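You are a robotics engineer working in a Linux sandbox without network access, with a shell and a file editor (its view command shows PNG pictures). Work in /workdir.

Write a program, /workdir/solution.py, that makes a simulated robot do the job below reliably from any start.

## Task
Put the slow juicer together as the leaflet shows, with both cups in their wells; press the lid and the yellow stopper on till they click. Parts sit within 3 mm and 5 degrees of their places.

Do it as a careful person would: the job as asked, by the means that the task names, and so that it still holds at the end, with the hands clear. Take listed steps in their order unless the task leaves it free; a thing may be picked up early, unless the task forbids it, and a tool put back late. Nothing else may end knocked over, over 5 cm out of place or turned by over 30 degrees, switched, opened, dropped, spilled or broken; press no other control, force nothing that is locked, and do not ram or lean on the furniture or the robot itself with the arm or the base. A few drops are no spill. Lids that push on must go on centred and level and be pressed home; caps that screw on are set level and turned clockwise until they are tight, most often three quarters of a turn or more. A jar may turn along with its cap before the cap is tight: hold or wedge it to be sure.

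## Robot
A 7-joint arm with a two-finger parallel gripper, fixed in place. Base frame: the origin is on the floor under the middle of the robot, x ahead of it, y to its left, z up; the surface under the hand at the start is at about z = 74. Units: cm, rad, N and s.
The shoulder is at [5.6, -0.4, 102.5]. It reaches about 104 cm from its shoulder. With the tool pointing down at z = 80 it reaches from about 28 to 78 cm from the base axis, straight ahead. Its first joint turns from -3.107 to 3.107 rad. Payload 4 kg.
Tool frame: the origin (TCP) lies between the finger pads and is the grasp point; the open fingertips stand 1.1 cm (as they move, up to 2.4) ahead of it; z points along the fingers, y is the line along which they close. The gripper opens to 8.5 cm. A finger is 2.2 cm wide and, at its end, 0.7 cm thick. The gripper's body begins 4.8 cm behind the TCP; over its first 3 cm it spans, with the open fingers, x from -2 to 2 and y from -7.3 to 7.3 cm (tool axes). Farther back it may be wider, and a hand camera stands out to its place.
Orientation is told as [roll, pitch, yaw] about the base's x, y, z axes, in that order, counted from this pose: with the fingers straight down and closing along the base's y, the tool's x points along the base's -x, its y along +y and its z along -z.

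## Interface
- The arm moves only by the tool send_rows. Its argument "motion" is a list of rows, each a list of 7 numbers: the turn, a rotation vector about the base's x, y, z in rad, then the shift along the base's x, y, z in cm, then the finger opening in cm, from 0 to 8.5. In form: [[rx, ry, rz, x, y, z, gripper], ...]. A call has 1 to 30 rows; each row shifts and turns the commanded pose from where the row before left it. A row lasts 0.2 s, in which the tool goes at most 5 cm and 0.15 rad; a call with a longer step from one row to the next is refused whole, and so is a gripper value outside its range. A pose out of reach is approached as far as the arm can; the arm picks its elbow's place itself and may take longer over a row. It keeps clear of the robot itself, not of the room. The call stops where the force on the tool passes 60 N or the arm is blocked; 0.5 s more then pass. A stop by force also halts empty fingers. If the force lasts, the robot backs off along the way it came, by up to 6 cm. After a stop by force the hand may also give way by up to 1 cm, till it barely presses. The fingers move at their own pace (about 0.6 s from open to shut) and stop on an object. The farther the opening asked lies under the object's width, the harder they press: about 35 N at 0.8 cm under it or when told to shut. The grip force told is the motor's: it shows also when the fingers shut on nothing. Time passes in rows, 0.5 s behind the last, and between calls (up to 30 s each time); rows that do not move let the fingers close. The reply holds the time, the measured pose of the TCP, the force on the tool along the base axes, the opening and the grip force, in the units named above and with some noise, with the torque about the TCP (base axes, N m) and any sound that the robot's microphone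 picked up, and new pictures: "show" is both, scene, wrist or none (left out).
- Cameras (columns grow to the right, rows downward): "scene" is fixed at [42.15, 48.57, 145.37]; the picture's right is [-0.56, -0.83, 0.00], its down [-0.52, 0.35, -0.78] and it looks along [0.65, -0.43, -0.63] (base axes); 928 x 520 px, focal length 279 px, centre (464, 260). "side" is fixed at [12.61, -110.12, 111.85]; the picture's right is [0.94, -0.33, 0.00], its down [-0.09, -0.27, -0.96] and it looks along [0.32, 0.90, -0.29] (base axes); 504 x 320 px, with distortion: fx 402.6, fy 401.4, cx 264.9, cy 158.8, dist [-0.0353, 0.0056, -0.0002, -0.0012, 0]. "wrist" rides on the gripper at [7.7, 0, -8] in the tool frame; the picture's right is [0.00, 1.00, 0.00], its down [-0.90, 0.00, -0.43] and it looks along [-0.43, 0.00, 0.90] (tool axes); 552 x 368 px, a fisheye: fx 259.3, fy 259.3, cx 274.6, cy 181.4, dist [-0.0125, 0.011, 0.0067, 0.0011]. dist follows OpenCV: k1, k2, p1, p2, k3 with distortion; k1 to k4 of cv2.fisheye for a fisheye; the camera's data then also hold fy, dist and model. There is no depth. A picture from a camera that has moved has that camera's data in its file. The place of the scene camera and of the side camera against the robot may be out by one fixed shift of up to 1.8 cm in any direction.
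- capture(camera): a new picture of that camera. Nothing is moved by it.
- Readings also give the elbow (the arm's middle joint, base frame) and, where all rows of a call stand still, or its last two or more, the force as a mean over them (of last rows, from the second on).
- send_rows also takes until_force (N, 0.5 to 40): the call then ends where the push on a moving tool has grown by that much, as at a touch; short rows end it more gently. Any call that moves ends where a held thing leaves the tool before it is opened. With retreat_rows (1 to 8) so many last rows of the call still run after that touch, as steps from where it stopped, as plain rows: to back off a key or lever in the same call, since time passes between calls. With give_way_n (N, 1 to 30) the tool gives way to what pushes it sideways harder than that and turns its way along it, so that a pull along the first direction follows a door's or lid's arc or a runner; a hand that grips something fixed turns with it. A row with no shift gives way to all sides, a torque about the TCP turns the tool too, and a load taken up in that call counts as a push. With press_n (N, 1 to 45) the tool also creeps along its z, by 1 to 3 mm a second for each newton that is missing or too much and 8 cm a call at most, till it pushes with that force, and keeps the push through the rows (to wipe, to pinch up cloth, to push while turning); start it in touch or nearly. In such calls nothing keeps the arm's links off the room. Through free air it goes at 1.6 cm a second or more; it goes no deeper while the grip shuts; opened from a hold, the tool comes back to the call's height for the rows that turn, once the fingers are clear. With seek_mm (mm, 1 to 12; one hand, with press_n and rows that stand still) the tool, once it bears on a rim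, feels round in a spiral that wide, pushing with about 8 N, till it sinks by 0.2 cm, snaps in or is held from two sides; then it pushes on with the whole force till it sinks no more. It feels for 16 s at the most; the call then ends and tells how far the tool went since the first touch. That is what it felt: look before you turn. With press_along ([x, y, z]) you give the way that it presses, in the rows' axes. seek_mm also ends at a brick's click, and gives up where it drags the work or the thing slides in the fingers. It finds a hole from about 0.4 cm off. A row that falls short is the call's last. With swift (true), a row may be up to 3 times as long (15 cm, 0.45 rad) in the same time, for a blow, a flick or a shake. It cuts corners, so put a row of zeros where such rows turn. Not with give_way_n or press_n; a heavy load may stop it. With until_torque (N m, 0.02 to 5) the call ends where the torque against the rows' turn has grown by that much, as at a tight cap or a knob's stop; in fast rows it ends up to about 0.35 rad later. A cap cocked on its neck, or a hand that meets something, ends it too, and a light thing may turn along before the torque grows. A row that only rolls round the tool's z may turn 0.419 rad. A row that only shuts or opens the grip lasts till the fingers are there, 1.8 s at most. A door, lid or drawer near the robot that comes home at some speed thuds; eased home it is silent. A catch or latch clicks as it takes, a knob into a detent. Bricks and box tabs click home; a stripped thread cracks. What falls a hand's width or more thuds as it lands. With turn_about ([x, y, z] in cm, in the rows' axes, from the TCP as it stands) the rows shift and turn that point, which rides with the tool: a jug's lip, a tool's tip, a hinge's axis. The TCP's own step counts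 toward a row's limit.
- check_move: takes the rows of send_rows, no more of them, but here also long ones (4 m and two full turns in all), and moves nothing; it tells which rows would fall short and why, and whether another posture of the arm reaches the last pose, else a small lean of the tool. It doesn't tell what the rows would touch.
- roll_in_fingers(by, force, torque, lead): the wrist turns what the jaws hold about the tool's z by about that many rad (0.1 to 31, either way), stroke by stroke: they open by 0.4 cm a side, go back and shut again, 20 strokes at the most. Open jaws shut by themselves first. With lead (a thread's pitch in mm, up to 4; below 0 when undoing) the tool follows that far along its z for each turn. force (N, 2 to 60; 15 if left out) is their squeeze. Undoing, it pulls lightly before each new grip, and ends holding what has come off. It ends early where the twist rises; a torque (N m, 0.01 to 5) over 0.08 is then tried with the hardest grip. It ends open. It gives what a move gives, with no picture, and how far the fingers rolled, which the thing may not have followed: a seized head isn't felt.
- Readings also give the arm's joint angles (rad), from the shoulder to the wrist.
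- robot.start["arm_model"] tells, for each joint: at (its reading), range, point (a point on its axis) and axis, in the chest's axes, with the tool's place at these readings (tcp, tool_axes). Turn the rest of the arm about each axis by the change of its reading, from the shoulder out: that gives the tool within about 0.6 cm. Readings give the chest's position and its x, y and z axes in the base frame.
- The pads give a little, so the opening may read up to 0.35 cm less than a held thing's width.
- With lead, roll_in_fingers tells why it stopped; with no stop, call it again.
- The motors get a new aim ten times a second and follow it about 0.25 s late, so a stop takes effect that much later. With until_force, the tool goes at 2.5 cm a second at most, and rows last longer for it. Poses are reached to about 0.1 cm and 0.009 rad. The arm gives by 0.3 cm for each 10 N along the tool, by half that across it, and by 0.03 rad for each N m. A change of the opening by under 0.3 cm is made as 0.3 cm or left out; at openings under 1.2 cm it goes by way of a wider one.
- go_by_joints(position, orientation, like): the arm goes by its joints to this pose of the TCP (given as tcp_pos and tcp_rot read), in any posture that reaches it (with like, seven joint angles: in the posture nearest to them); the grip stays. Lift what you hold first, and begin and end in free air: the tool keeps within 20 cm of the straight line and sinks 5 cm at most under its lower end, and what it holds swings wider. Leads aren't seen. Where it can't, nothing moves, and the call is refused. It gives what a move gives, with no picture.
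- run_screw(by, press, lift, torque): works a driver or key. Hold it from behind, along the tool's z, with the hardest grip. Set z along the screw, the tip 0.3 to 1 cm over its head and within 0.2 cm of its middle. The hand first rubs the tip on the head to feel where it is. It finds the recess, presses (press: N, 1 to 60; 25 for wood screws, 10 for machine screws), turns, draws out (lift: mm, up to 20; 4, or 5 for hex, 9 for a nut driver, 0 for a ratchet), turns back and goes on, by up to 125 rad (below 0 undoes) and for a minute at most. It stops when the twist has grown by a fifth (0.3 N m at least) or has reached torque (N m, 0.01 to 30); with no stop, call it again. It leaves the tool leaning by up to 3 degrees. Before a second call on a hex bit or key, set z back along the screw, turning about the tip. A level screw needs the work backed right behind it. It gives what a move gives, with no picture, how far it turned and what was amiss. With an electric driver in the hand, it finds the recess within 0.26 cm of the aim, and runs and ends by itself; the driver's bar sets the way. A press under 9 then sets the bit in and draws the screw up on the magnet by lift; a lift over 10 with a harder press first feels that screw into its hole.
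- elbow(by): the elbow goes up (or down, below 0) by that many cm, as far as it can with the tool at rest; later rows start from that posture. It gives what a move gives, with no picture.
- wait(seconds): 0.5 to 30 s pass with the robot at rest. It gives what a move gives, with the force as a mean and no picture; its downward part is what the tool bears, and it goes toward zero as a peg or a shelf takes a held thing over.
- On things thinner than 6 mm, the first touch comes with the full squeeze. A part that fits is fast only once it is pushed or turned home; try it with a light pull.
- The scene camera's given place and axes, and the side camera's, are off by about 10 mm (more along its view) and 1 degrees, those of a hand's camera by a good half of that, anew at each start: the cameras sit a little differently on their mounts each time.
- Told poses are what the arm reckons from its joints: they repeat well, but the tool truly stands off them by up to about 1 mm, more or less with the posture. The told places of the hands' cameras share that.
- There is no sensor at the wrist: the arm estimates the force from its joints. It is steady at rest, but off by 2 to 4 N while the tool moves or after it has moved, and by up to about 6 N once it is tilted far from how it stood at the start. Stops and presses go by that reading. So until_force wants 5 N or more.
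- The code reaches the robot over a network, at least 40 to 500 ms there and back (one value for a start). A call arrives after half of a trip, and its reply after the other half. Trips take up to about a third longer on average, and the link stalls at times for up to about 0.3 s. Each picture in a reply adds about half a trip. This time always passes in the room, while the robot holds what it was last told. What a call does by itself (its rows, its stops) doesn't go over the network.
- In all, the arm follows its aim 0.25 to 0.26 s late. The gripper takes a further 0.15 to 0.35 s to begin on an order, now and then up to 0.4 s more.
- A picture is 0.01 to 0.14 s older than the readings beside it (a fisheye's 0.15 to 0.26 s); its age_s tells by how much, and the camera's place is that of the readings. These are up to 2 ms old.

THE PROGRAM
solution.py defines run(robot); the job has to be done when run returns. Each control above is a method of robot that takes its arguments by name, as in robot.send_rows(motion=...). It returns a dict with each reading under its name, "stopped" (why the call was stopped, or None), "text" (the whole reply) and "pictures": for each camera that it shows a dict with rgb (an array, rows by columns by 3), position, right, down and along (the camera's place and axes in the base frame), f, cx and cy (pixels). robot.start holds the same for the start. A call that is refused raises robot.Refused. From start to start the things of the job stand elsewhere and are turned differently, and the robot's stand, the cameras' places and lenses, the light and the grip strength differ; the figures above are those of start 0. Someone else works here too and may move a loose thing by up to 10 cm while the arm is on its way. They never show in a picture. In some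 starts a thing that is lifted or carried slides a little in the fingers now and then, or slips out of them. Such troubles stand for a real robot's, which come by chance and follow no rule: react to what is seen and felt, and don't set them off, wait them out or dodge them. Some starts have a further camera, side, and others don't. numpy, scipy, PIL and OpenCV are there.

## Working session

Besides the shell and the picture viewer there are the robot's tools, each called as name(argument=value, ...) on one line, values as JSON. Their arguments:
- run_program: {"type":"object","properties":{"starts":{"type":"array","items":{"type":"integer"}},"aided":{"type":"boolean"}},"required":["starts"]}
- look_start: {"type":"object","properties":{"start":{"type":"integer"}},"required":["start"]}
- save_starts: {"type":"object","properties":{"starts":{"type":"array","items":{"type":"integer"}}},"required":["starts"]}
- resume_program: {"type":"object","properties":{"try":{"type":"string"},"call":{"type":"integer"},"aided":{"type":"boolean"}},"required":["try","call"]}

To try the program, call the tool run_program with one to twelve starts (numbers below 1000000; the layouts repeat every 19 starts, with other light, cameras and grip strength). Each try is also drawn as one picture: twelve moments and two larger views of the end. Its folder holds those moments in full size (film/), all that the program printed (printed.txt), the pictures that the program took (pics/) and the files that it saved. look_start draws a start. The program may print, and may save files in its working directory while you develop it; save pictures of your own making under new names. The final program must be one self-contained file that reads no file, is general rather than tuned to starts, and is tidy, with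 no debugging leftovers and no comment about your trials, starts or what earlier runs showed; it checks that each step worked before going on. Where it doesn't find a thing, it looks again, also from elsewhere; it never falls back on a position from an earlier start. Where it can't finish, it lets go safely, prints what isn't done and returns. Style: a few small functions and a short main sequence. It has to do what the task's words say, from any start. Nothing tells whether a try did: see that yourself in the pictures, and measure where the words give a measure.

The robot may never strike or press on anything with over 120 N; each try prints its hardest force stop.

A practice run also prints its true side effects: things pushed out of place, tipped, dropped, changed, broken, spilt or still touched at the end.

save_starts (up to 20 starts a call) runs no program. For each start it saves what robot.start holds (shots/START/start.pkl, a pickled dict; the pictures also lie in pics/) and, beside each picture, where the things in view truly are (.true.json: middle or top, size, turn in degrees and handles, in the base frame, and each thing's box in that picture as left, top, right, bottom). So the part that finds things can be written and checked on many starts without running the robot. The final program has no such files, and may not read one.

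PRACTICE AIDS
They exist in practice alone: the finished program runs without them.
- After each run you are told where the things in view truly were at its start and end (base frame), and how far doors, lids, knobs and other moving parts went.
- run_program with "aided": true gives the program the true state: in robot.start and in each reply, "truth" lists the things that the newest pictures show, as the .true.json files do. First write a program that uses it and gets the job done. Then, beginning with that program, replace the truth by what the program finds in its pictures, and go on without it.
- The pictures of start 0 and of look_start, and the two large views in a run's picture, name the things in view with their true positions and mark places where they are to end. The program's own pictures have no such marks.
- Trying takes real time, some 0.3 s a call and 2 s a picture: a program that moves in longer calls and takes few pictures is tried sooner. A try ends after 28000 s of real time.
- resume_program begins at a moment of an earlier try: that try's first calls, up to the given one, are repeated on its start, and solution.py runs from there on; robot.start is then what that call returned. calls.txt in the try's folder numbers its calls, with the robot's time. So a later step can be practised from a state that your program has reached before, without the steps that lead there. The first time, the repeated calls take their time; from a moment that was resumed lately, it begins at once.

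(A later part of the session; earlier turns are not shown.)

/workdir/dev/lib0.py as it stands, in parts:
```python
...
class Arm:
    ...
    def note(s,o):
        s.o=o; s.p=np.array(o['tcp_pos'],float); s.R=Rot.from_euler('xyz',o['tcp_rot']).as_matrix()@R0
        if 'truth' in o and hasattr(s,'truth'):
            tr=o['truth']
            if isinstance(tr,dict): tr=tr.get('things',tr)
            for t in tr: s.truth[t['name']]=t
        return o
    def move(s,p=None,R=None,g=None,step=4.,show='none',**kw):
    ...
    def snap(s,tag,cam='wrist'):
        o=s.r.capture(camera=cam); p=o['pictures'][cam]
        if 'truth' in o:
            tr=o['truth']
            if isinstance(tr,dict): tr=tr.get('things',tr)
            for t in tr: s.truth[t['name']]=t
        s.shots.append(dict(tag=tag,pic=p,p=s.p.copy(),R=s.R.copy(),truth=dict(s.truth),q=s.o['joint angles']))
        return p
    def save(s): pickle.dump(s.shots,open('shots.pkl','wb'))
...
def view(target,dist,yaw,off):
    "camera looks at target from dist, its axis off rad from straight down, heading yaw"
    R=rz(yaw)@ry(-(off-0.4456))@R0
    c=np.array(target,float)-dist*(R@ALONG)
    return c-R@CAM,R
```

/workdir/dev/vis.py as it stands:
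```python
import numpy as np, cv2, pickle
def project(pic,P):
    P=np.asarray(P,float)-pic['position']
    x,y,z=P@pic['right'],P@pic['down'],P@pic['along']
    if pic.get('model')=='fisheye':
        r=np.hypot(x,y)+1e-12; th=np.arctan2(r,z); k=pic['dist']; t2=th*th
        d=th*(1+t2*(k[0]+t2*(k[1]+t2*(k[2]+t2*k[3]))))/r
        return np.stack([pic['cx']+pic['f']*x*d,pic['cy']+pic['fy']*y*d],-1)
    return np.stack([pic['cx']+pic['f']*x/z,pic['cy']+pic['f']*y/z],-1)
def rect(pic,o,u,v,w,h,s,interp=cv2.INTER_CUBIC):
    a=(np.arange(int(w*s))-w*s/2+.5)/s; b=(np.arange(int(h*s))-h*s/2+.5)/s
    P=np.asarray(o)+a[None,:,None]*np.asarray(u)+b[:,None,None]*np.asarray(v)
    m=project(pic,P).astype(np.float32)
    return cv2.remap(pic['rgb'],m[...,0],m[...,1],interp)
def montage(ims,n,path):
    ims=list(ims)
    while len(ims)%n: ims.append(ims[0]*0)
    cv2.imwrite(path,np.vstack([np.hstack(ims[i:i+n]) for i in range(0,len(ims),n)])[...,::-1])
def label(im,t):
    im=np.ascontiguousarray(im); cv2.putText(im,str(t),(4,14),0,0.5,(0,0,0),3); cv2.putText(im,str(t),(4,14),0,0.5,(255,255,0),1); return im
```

View /tmp/a.png

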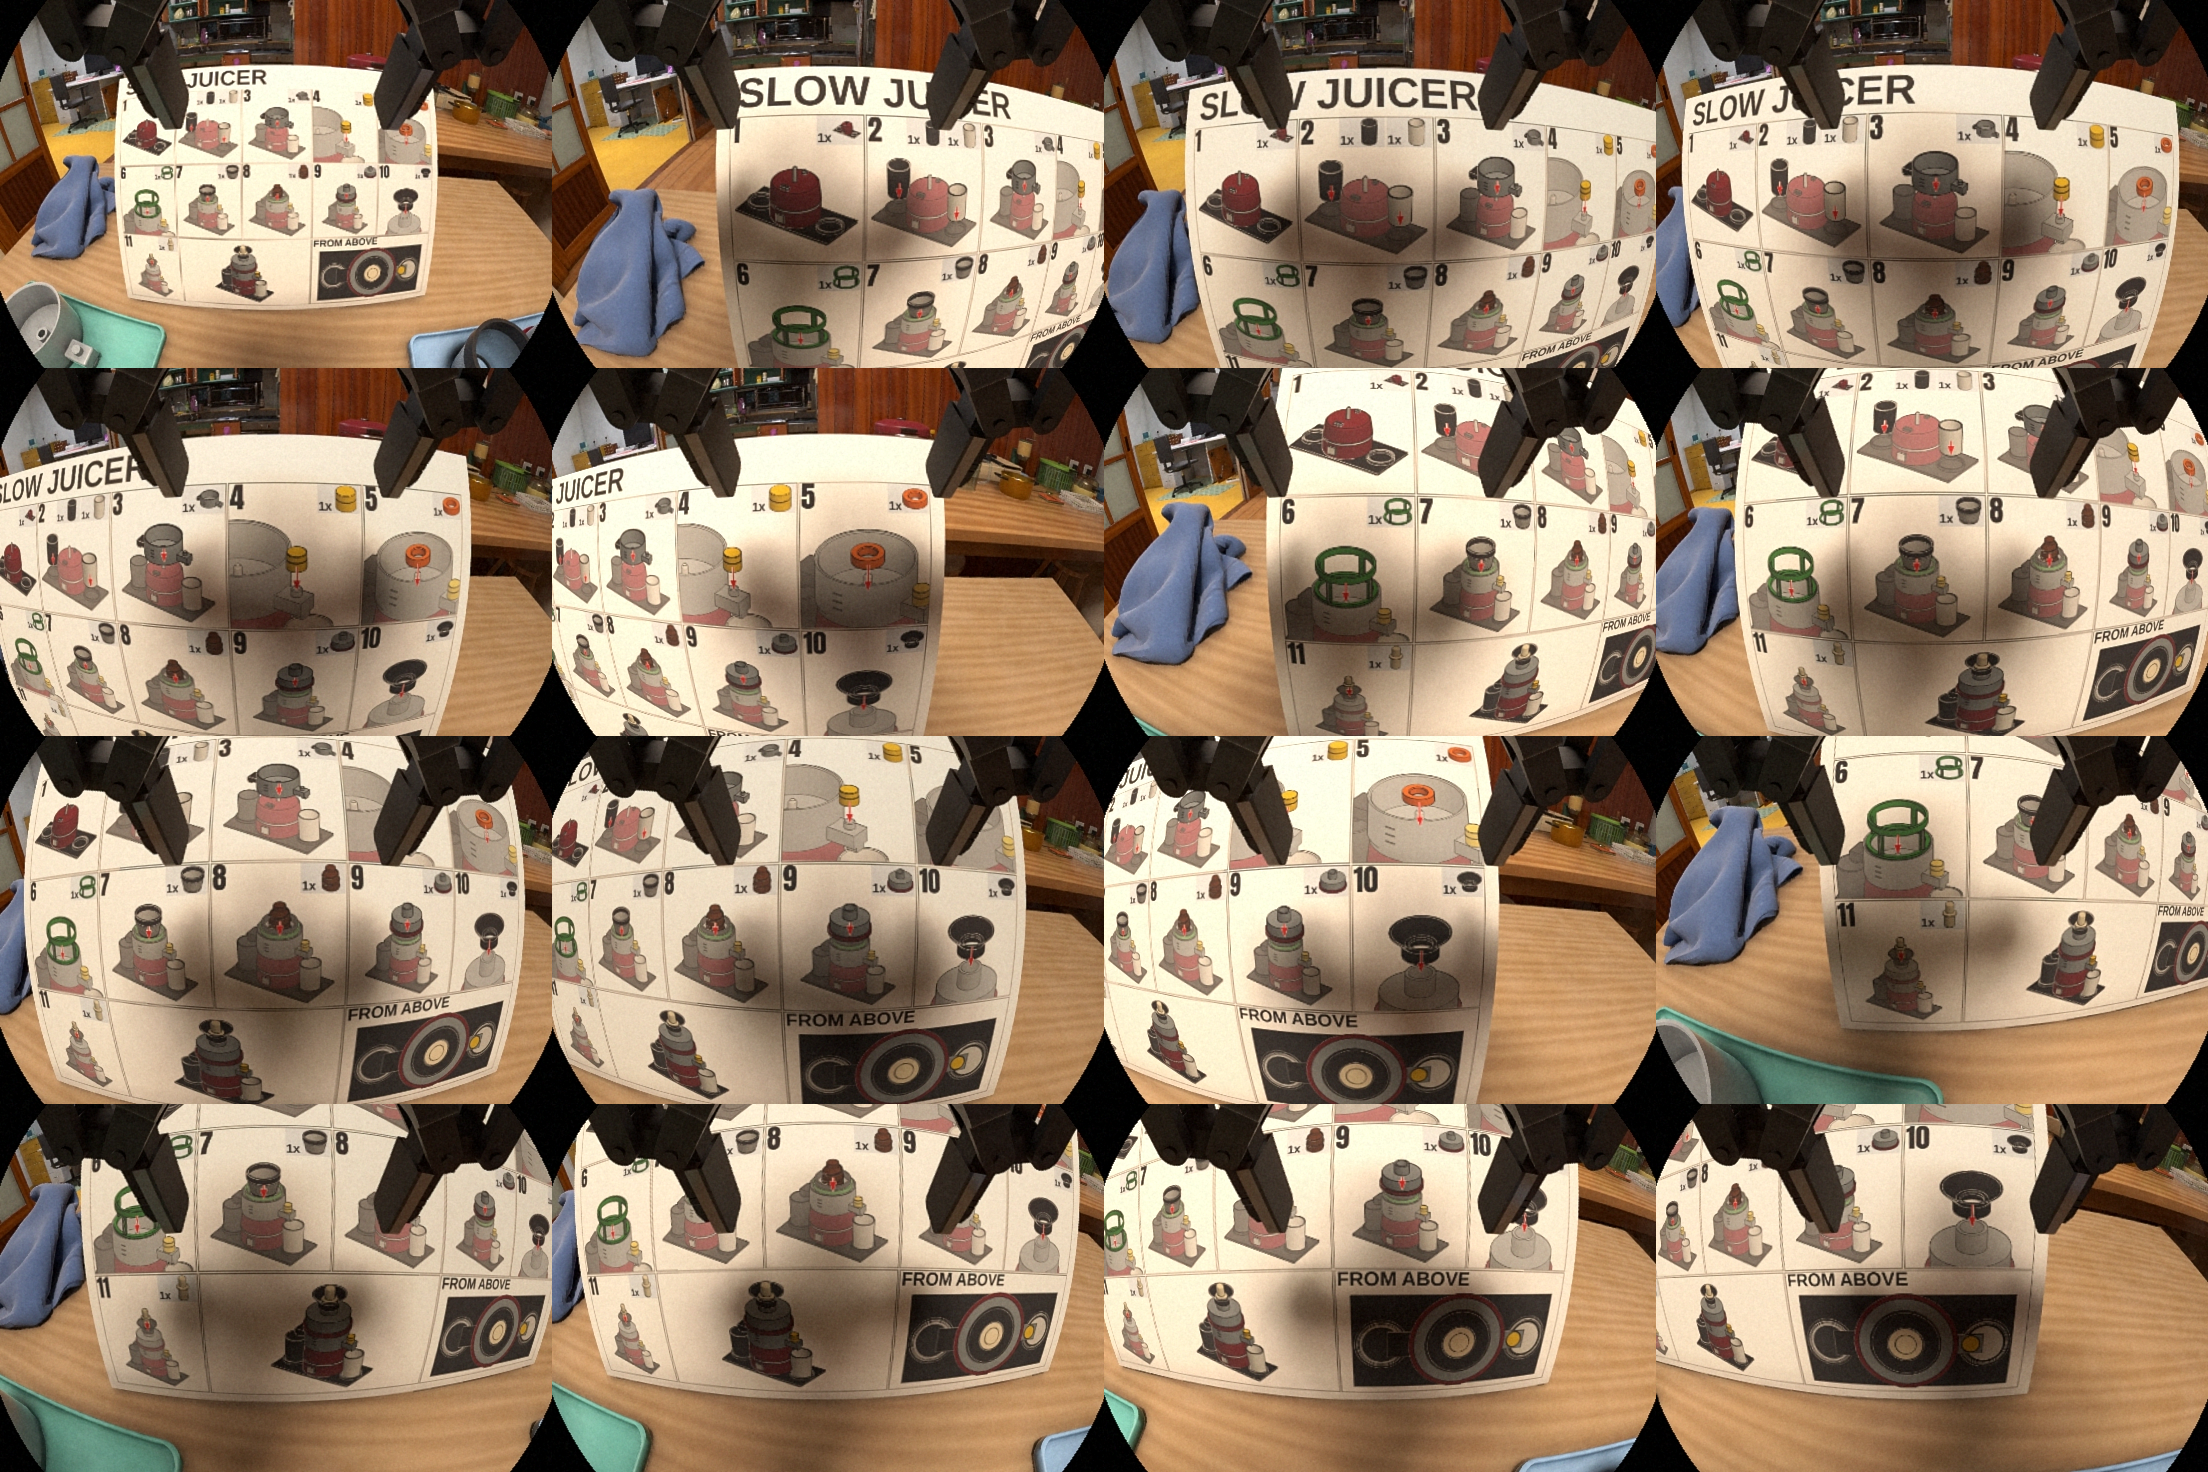

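```bash
cd /workdir; python3 -c "
import sys; sys.path.insert(0,'dev')
from vis import *
S=pickle.load(open('runs/003_start4/shots.pkl','rb'))
def crop(i,x,y,w=150,h=150,k=4):
    im=S[i]['pic']['rgb'][::-1,::-1][y:y+h,x:x+w].astype(np.float32)
    im=cv2.resize(im,None,fx=k,fy=k,interpolation=cv2.INTER_CUBIC)
    im=np.clip(im/255,0,1)**0.6*255
    return im.astype(np.uint8)
montage([crop(1,175,112),crop(2,190,112),crop(3,205,112),crop(4,222,115),crop(5,240,115),crop(6,175,125)],3,'/tmp/a.png')
montage([crop(7,190,125),crop(8,205,125),crop(9,220,125),crop(10,240,125),crop(11,170,150),crop(12,240,150)],3,'/tmp/b.png')
montage([crop(15,120,160,260,140,6)],1,'/tmp/c.png')
"
```

```text
(no output)
```

View /tmp/a.png

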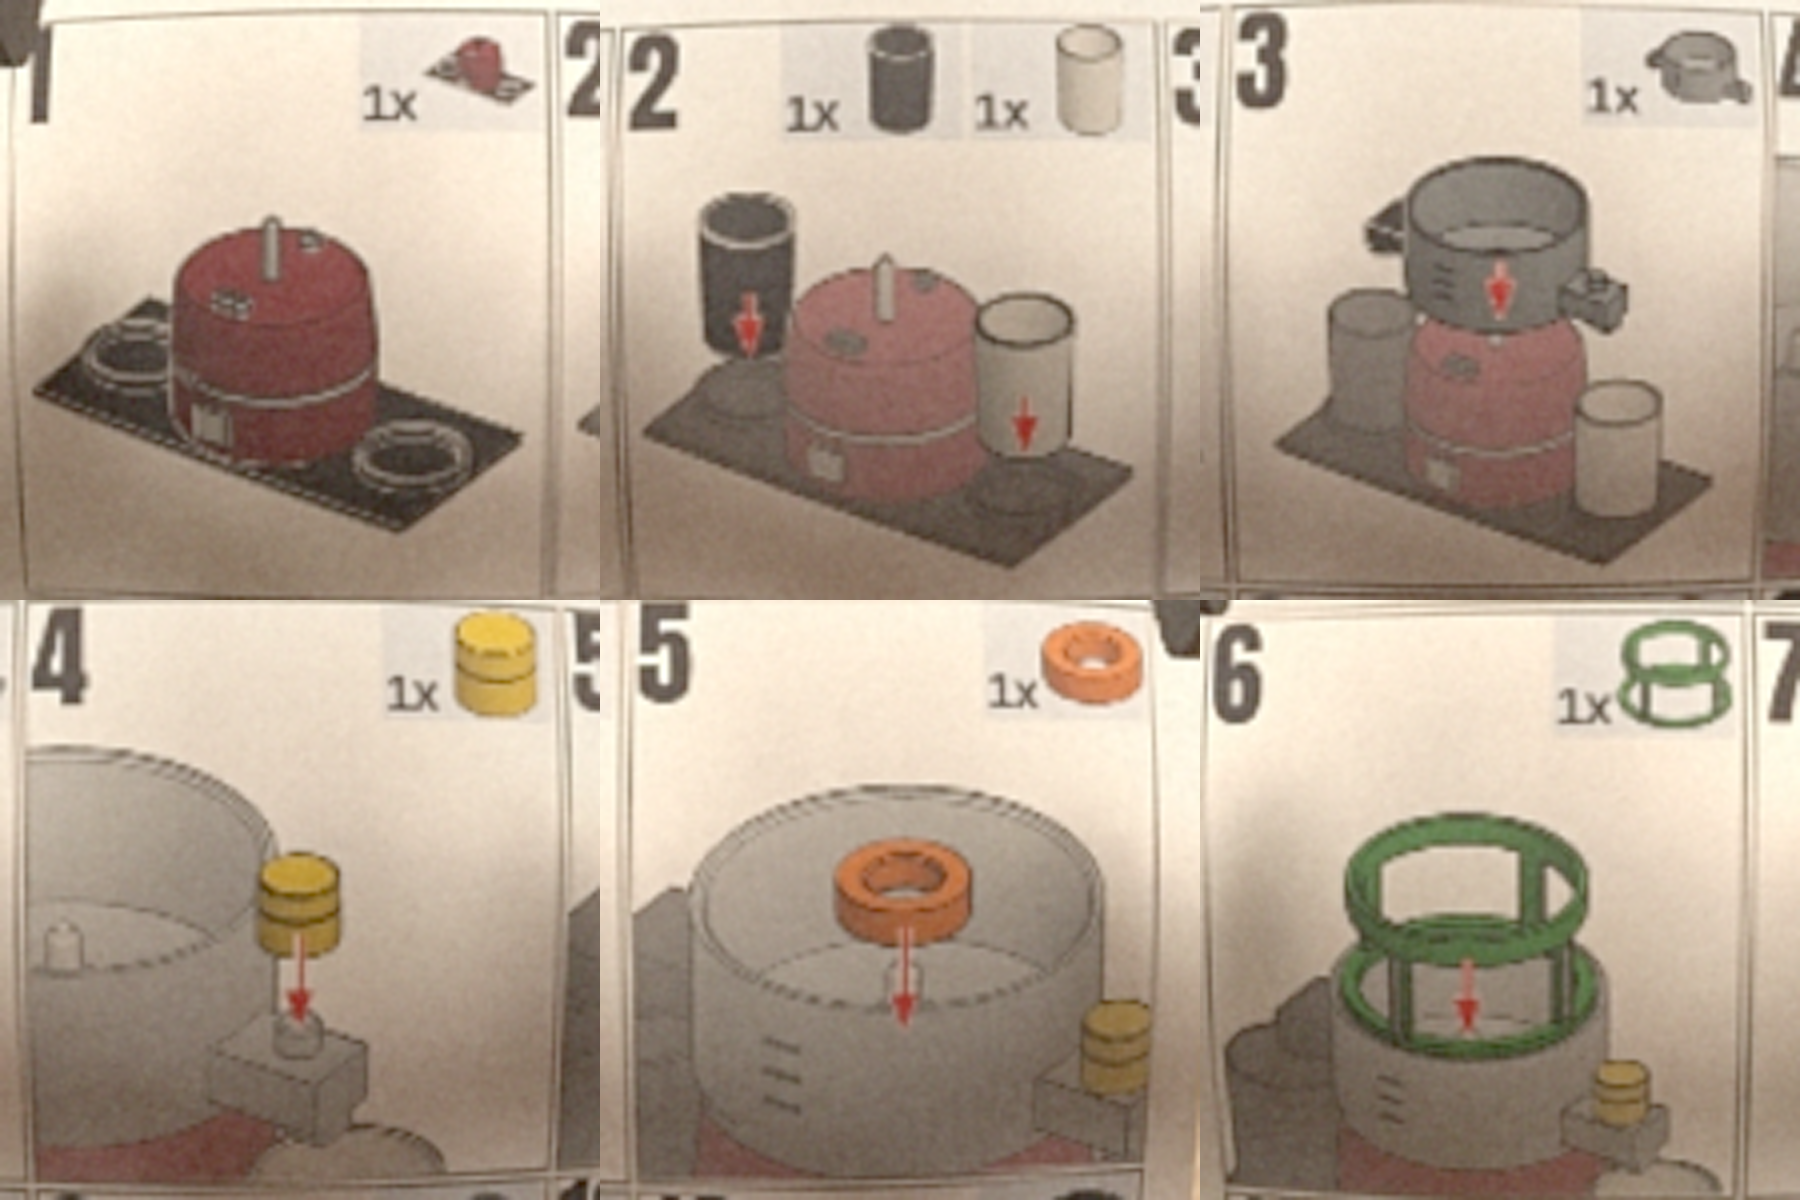

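View /tmp/b.png

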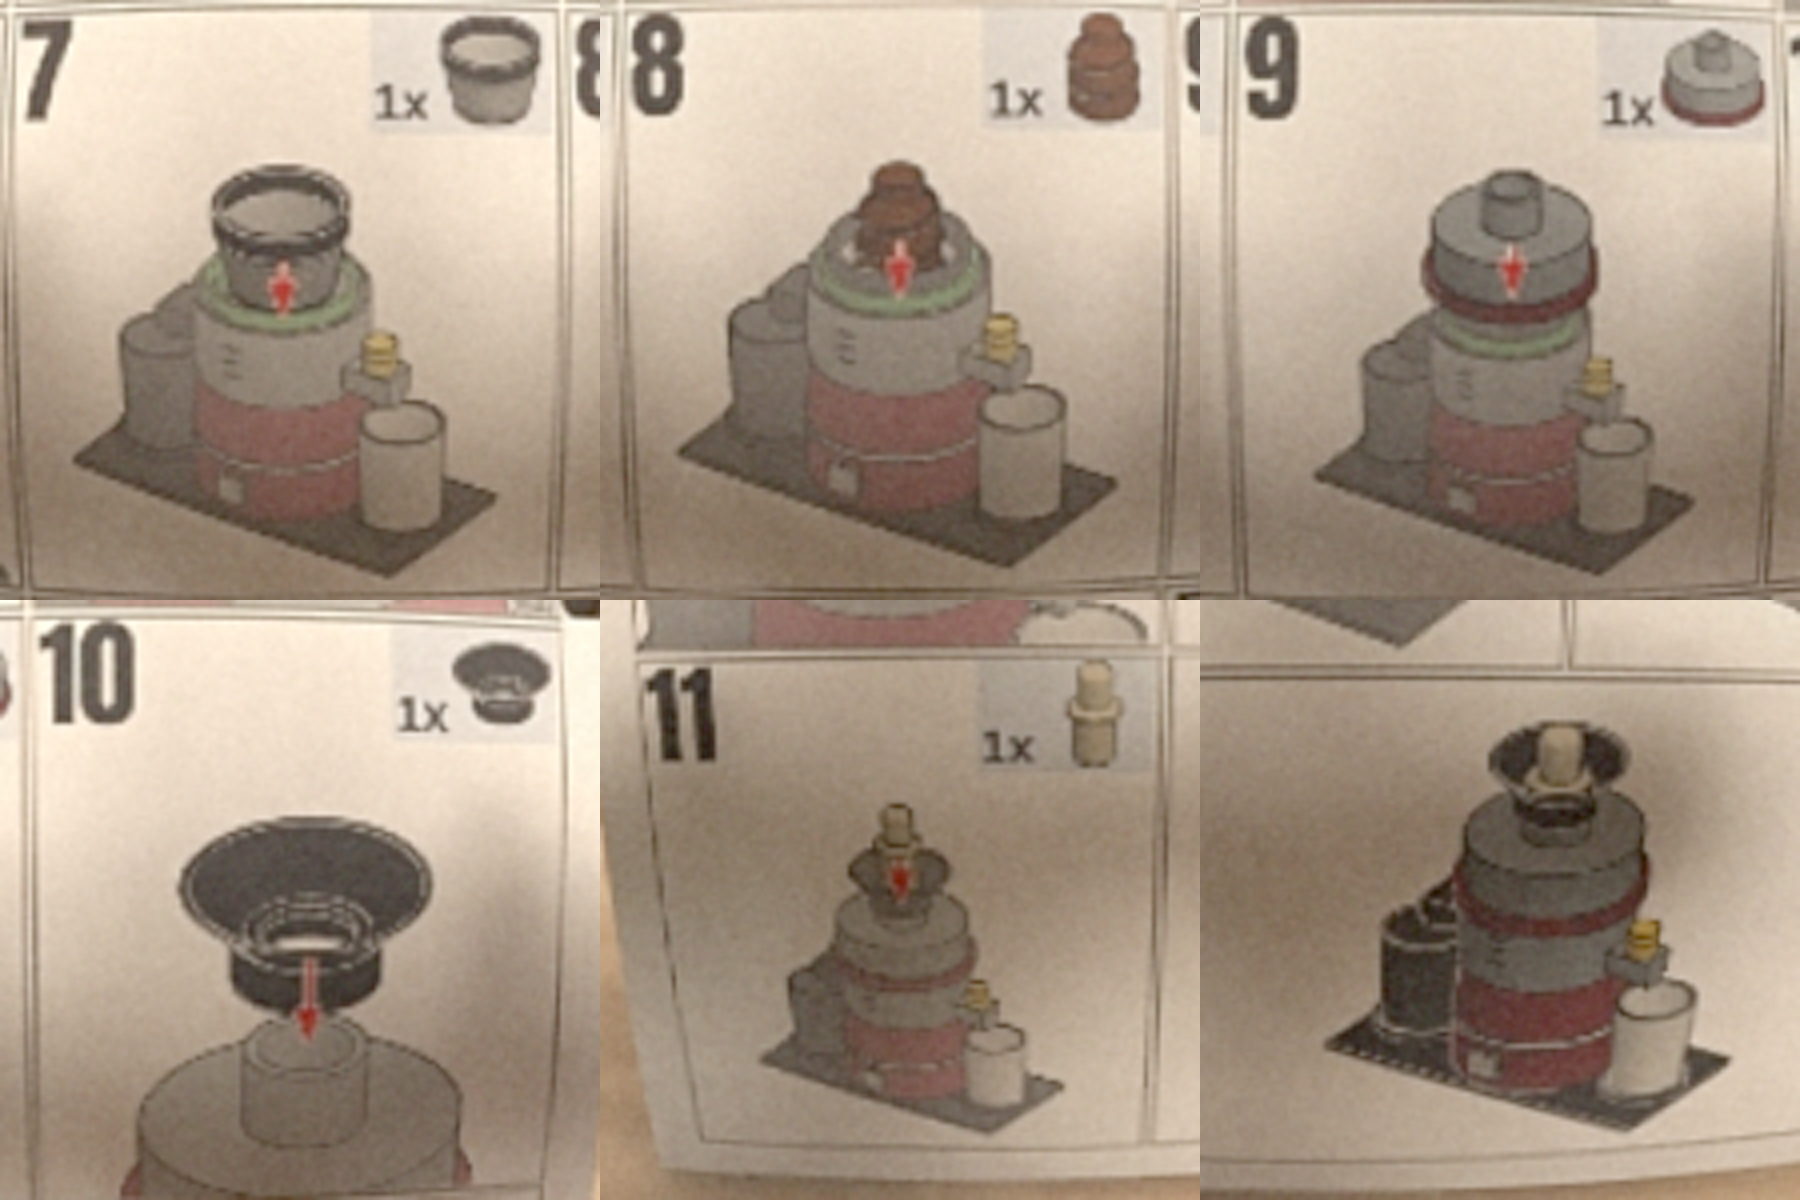

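View /tmp/c.png

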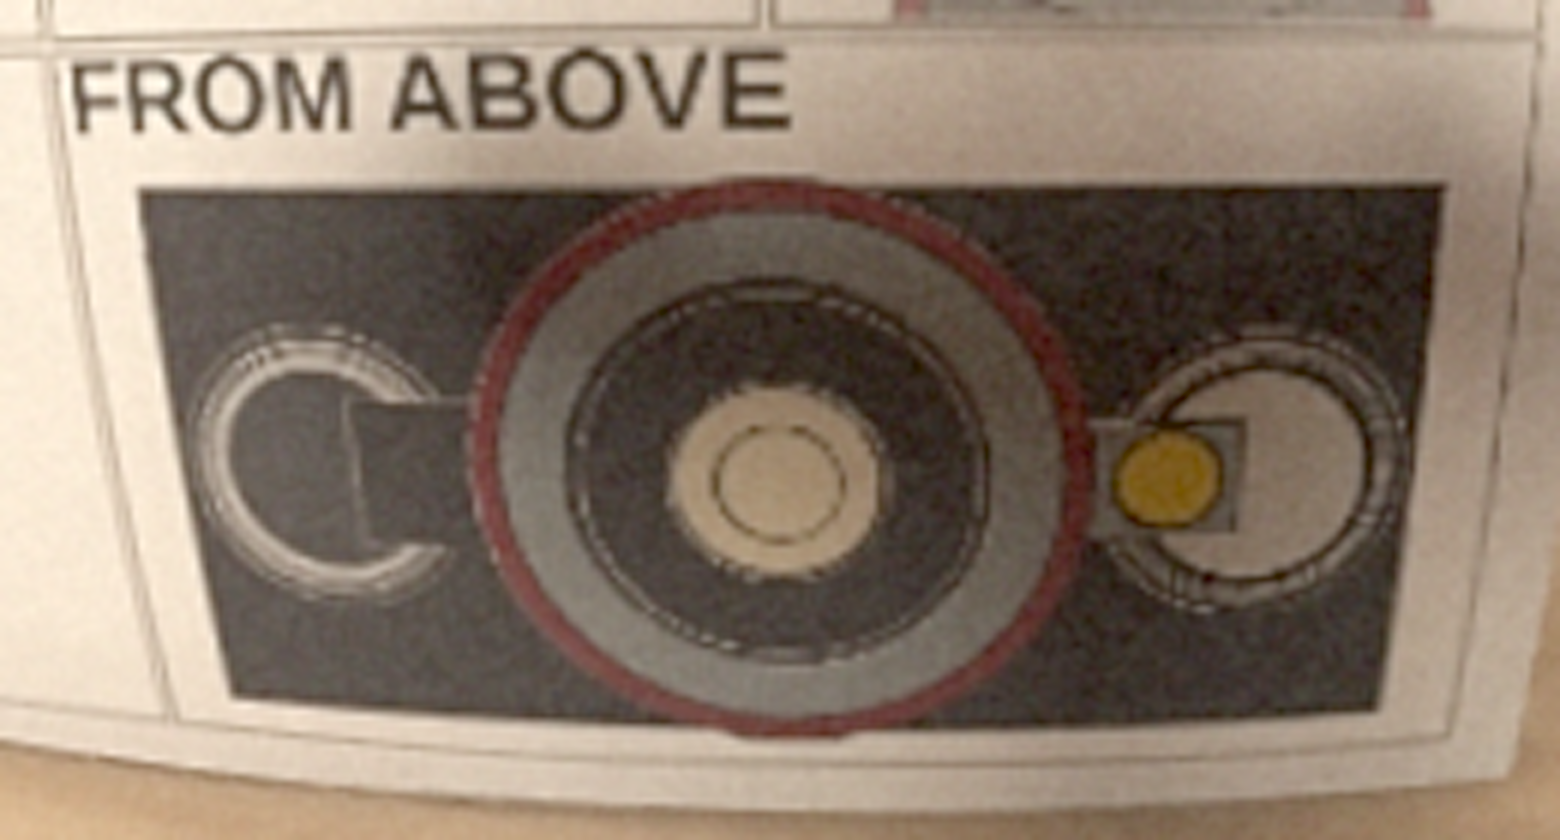

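```bash
cd /workdir; cat dev/lib0.py > solution.py; cat >> solution.py <<'E'
def run(robot):
    a=Arm(robot)
    T={'motor':([42.4,-23,84],22),'wellA':([42.4+9.8,-23+0.86,75],19),'wellB':([42.4-9.8,-23-0.86,75],19),'bowl':([53.8,8.6,78],19),'wiper':([40.8,-0.7,77.3],18),'hopper':([42.3,13.3,76],16),'pulp':([45.3,29.1,79],17),
       'stopper':([33.8,-41,75.4],14),'seal':([42.3,-41.4,75],14),'strainer':([54.9,-45.6,78],18),'lid':([52.7,-58.2,79],19),'auger':([42,-50.3,78.5],17),'pusher':([33.5,-49,79],17),'juice':([33.1,-60.5,79],17)}
    def go(p,R):
        a.move([a.p[0],a.p[1],max(a.p[2],92)]) if np.linalg.norm(a.p-p)>14 else None
        o=a.move(p,R,step=3); o=a.move(p,R); robot.wait(seconds=0.5); a.note(robot.wait(seconds=0.5))
        if np.linalg.norm(a.p-p)>0.5: print('short',p,a.p)
    for n,(c,d) in T.items():
        az=np.arctan2(c[1],c[0]-5.6)
        for yaw,off,k in ((0,0.45,1),(0,0.05,1),(0.9,0.5,1),(-0.9,0.5,1),(0,0.9,1.15)):
            if 'well' in n and off>0.6: continue
            dd=d*k
            p,R=view(c,dd,az+yaw,off)
            zmin=91 if n in('motor','wellA','wellB') else 85.5
            while p[2]<zmin:
                dd+=0.5; p,R=view(c,dd,az+yaw,off)
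            if np.hypot(p[0]-5.6,p[1])<24: continue
            go(p,R); a.snap(n)
    a.save()
E
```

```text
(no output)
```

run_program(starts=[4], aided=true)

```text
start 4: the program ran to its end; ended at 394 s after 350 calls; force stops 0; side effects: none; picture: runs/004_start4/film.png
truly, at the start (base frame, cm): juicer motor middle [42.4, -23.0, 80.9], turned -175.0 degrees; juice cup middle [33.1, -60.5, 78.4], turned -92.0 degrees; pulp cup middle [45.3, 29.1, 78.0], turned -119.0 degrees; juicer bowl middle [53.8, 8.6, 77.4], turned -90.0 degrees; seal ring middle [42.3, -41.4, 74.9], turned -92.0 degrees; wiper frame middle [40.8, -0.7, 77.3], turned -90.0 degrees; strainer middle [54.9, -45.6, 77.8], turned 81.0 degrees; auger middle [42.0, -50.3, 78.1], turned -92.0 degrees; hopper middle [42.3, 13.3, 76.2], turned -90.0 degrees; pusher middle [33.5, -49.0, 78.5], turned -92.0 degrees; juicer lid middle [52.7, -58.2, 78.3], turned -92.0 degrees; spout stopper middle [33.8, -41.0, 75.4], turned -92.0 degrees; teal draining tray middle [44.8, 6.3, 74.6], turned -90.0 degrees; juicer leaflet middle [75.9, -20.4, 87.3], turned -85.0 degrees
truly, at the end (base frame, cm): juicer motor middle [42.4, -23.0, 80.9], turned -175.0 degrees; juice cup middle [33.1, -60.5, 78.4], turned -92.0 degrees; pulp cup middle [45.3, 29.1, 78.0], turned -119.0 degrees; juicer bowl middle [53.8, 8.6, 77.4], turned -90.0 degrees; seal ring middle [42.3, -41.4, 74.9], turned -92.0 degrees; wiper frame middle [40.8, -0.7, 77.3], turned -90.0 degrees; strainer middle [54.9, -45.6, 77.8], turned 81.0 degrees; auger middle [42.0, -50.3, 78.1], turned -92.0 degrees; hopper middle [42.3, 13.3, 76.2], turned -90.0 degrees; pusher middle [33.5, -49.0, 78.5],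 turned -92.0 degrees; juicer lid middle [52.7, -58.2, 78.3], turned -92.0 degrees; spout stopper middle [33.8, -41.0, 75.4], turned -92.0 degrees; blue draining tray middle [44.9, -51.5, 74.6], turned -92.0 degrees
short [35.01948958 -0.58504667 86.35228225] [36.97 -0.44 86.06]
short [35.98070548 11.00990144 85.7978341 ] [37.14 11.63 85.74]
short [ 57.19068333 -47.71876592  85.62224776] [ 55.65 -46.22  86.07]
short [ 52.36708783 -57.78863082  88.13575995] [ 52.16 -56.36  88.36]
short [ 54.63141355 -60.58658744  87.62067324] [ 52.16 -56.36  88.36]
short [ 51.71490651 -58.20943413  88.09789354] [ 51.61 -57.36  88.12]
short [ 52.9146279  -57.23852558  88.09789354] [ 51.96 -57.1   88.02]
short [ 43.84399286 -52.84815496  85.62303502] [ 43.3  -52.12  85.67]
short [ 34.41193568 -63.38625851  85.62382228] [ 33.69 -61.79  86.03]
```

```bash
cd /workdir; head -20 runs/004_start4/calls.txt; python3 -c "
import sys; sys.path.insert(0,'dev')
from vis import *
S=pickle.load(open('runs/004_start4/shots.pkl','rb'))
for i,s in enumerate(S): print(i,s['tag'],s['p'],s['q'])
def crop(i,k=1.5):
    im=S[i]['pic']['rgb'][30:330,126:426].astype(np.float32)
    im=cv2.resize(im,None,fx=k,fy=k,interpolation=cv2.INTER_CUBIC)[::-1,::-1]
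    return label((np.clip(im/255,0,1)**0.8*255).astype(np.uint8),i)
for j in range(0,len(S),16): montage([crop(i) for i in range(j,min(len(S),j+16))],4,f'/tmp/m{j//16}.png')
"
```

```text
1 1.3 s send_rows
2 3.0 s send_rows
3 3.8 s send_rows
4 4.9 s wait
5 6.1 s wait
6 6.2 s capture
7 7.6 s send_rows
8 8.4 s send_rows
9 9.7 s wait
10 10.9 s wait
11 11.0 s capture
12 13.3 s send_rows
13 14.2 s send_rows
14 15.3 s wait
15 16.4 s wait
16 16.6 s capture
17 20.3 s send_rows
18 21.1 s send_rows
19 22.2 s wait
20 23.4 s wait
0 motor [ 40.85 -21.96  95.82] [-0.148, 0.354, 0.567, 1.773, -0.22, 1.068, -2.904]
1 motor [ 44.91 -24.52  95.62] [-0.326, 0.756, 0.49, 1.169, -0.255, 1.682, -2.913]
2 motor [ 40.1  -23.82  95.74] [-0.412, 0.332, 0.312, 1.773, -0.173, 1.037, -2.005]
3 motor [ 42.09 -20.58  95.71] [0.377, 1.051, 1.869, 1.798, -0.993, 1.653, -3.06]
4 motor [ 34.49 -18.06  96.  ] [0.763, 0.744, 2.161, 2.393, -1.082, 1.145, -1.791]
5 wellA [ 48.63 -20.46  91.43] [0.311, 0.997, 1.553, 1.655, -1.005, 1.51, -2.257]
6 wellA [ 54.67 -23.41  91.12] [-0.093, 1.194, 1.328, 0.812, -0.958, 2.019, -2.656]
7 wellA [ 47.86 -24.25  91.13] [0.129, 0.777, 1.203, 1.648, -0.815, 1.265, -1.436]
8 wellA [ 50.96 -17.54  91.13] [0.304, 1.456, 2.115, 1.653, -1.401, 2.051, -3.06]
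9 wellB [ 29.59 -21.18  91.31] [0.264, 1.026, 1.923, 2.142, -0.932, 1.534, -1.901]
10 wellB [ 34.67 -25.68  91.15] [-0.026, 1.103, 1.557, 1.576, -0.803, 1.806, -2.239]
11 wellB [ 27.79 -24.73  91.17] [0.159, 0.656, 1.588, 2.131, -0.782, 1.162, -1.154]
12 wellB [ 32.84 -19.09  91.11] [0.367, 1.129, 1.991, 2.133, -0.993, 1.607, -2.876]
13 bowl [53.26  8.47 87.17] [0.922, 1.169, 1.634, 1.689, -1.173, 1.58, -2.183]
14 bowl [56.83  9.17 86.67] [0.616, 1.237, 1.36, 1.019, -0.965, 1.913, -2.562]
15 bowl [53.33  7.64 87.13] [0.82, 0.86, 1.223, 1.714, -0.923, 1.227, -1.415]
16 bowl [53.08  9.23 87.07] [0.962, 1.286, 1.78, 1.717, -1.262, 1.679, -3.053]
17 bowl [47.25  7.46 87.75] [1.154, 1.045, 1.778, 2.339, -1.511, 1.285, -1.663]
18 wiper [40.76 -0.63 85.49] [0.899, 1.077, 1.705, 2.14, -1.084, 1.415, -1.923]
19 wiper [44.01 -0.77 85.95] [0.681, 1.189, 1.513, 1.646, -0.881, 1.737, -2.211]
20 wiper [40.5  -1.14 85.61] [0.862, 0.845, 1.515, 2.175, -1.012, 1.169, -1.086]
21 wiper [40.47 -0.31 85.44] [0.948, 1.173, 1.808, 2.175, -1.126, 1.477, -2.796]
22 wiper [36.97 -0.44 86.06] [1.007, 1.227, 2.096, 2.529, -1.262, 1.522, -1.852]
23 hopper [41.64 13.01 85.55] [1.201, 1.285, 1.848, 2.042, -1.194, 1.679, -1.89]
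24 hopper [45.14 14.35 85.67] [1.002, 1.241, 1.527, 1.506, -0.939, 1.81, -2.264]
25 hopper [41.88 12.11 85.48] [1.182, 0.925, 1.511, 2.073, -1.054, 1.253, -1.108]
26 hopper [41.24 13.94 85.45] [1.286, 1.211, 1.789, 2.073, -1.171, 1.532, -2.869]
27 hopper [37.14 11.63 85.74] [1.379, 1.183, 2.004, 2.529, -1.374, 1.447, -1.733]
28 pulp [45.6  29.35 86.34] [1.356, 1.274, 1.719, 1.653, -1.271, 1.688, -2.169]
29 pulp [47.81 30.89 85.55] [1.075, 1.269, 1.389, 1.016, -1.005, 1.916, -2.56]
30 pulp [45.34 29.04 86.29] [1.3, 0.922, 1.267, 1.691, -0.981, 1.267, -1.405]
31 pulp [45.28 29.14 86.37] [1.391, 1.335, 1.806, 1.695, -1.311, 1.717, -3.047]
32 pulp [41.28 26.22 87.38] [1.574, 1.189, 1.838, 2.286, -1.562, 1.438, -1.71]
33 stopper [ 33.16 -40.05  85.98] [-0.236, 1.148, 1.567, 1.689, -1.157, 1.513, -2.203]
34 stopper [ 35.48 -43.41  85.5 ] [-0.55, 1.265, 1.367, 0.988, -0.998, 1.913, -2.571]
35 stopper [ 32.09 -40.92  85.75] [-0.351, 0.902, 1.222, 1.703, -0.956, 1.229, -1.381]
36 stopper [ 34.32 -39.37  85.78] [-0.185, 1.346, 1.805, 1.716, -1.312, 1.707, -3.063]
37 stopper [ 29.63 -35.02  85.56] [-0.068, 1.288, 1.883, 2.356, -1.604, 1.553, -1.634]
38 seal [ 41.39 -40.34  85.95] [-0.201, 1.328, 1.731, 1.482, -1.34, 1.742, -2.262]
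39 seal [ 44.3  -43.63  85.61] [-0.592, 1.333, 1.379, 0.576, -1.147, 2.039, -2.791]
40 seal [ 40.29 -41.52  85.83] [-0.288, 1.009, 1.257, 1.508, -1.028, 1.349, -1.436]
41 seal [ 42.5  -39.56  85.82] [-0.188, 1.504, 1.983, 1.517, -1.532, 1.936, -3.058]
42 seal [ 37.12 -35.68  85.53] [-0.01, 1.442, 1.937, 2.199, -1.696, 1.702, -1.796]
43 strainer [ 54.81 -45.55  86.3 ] [-0.386, 1.349, 1.658, 0.808, -1.475, 1.782, -2.677]
44 strainer [ 55.65 -46.22  86.07] [-0.66, 1.356, 1.562, 0.173, -1.513, 1.915, -3.051]
45 strainer [ 54.44 -45.71  86.19] [-0.391, 1.243, 1.381, 0.871, -1.248, 1.632, -1.747]
46 strainer [ 54.85 -45.13  86.2 ] [-0.319, 1.36, 1.693, 0.922, -1.478, 1.737, -3.065]
47 strainer [ 50.67 -41.68  87.05] [-0.009, 1.297, 1.691, 1.731, -1.667, 1.403, -2.107]
48 lid [ 52.16 -56.36  88.36] [-0.805, 1.318, 1.518, 0.159, -1.492, 1.766, -3.051]
49 lid [ 52.16 -56.36  88.36] [-0.805, 1.318, 1.518, 0.159, -1.492, 1.766, -3.051]
50 lid [ 51.61 -57.36  88.12] [-0.88, 1.328, 1.613, 0.038, -1.639, 1.763, -2.499]
51 lid [ 51.96 -57.1   88.02] [-0.756, 1.316, 1.504, 0.276, -1.442, 1.726, -3.065]
52 lid [ 48.51 -53.05  88.68] [-0.258, 1.26, 1.611, 1.45, -1.607, 1.342, -2.276]
53 auger [ 42.12 -50.54  85.81] [-0.464, 1.288, 1.56, 1.089, -1.316, 1.689, -2.517]
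54 auger [ 43.3  -52.12  85.67] [-0.862, 1.361, 1.408, 0.175, -1.349, 2.012, -3.04]
55 auger [ 42.03 -50.29  85.86] [-0.492, 1.131, 1.258, 1.15, -1.096, 1.487, -1.63]
56 auger [ 42.05 -50.26  85.77] [-0.431, 1.436, 1.859, 1.166, -1.562, 1.838, -3.06]
57 auger [ 39.15 -46.44  86.82] [-0.188, 1.428, 1.869, 1.874, -1.756, 1.62, -2.035]
58 pusher [ 33.65 -49.26  86.33] [-0.457, 1.319, 1.702, 1.361, -1.353, 1.742, -2.342]
59 pusher [ 35.16 -51.73  85.57] [-0.887, 1.323, 1.187, 0.41, -1.038, 2.037, -2.904]
60 pusher [ 33.41 -49.07  86.32] [-0.562, 0.944, 1.066, 1.401, -0.892, 1.281, -1.595]
61 pusher [ 33.64 -48.72  86.26] [-0.435, 1.454, 1.915, 1.422, -1.501, 1.871, -3.061]
62 pusher [ 31.12 -44.81  87.37] [-0.223, 1.353, 1.868, 2.061, -1.674, 1.588, -1.89]
63 juice [ 33.2  -60.88  86.36] [-0.78, 1.358, 1.688, 0.819, -1.499, 1.792, -2.662]
64 juice [ 33.69 -61.79  86.03] [-1.061, 1.358, 1.583, 0.168, -1.538, 1.92, -3.049]
65 juice [ 33.01 -60.56  86.33] [-0.78, 1.241, 1.391, 0.887, -1.257, 1.639, -1.74]
66 juice [ 33.08 -60.38  86.3 ] [-0.717, 1.391, 1.778, 0.935, -1.545, 1.784, -3.061]
67 juice [ 31.05 -56.07  87.31] [-0.436, 1.421, 1.843, 1.717, -1.77, 1.581, -2.138]
```

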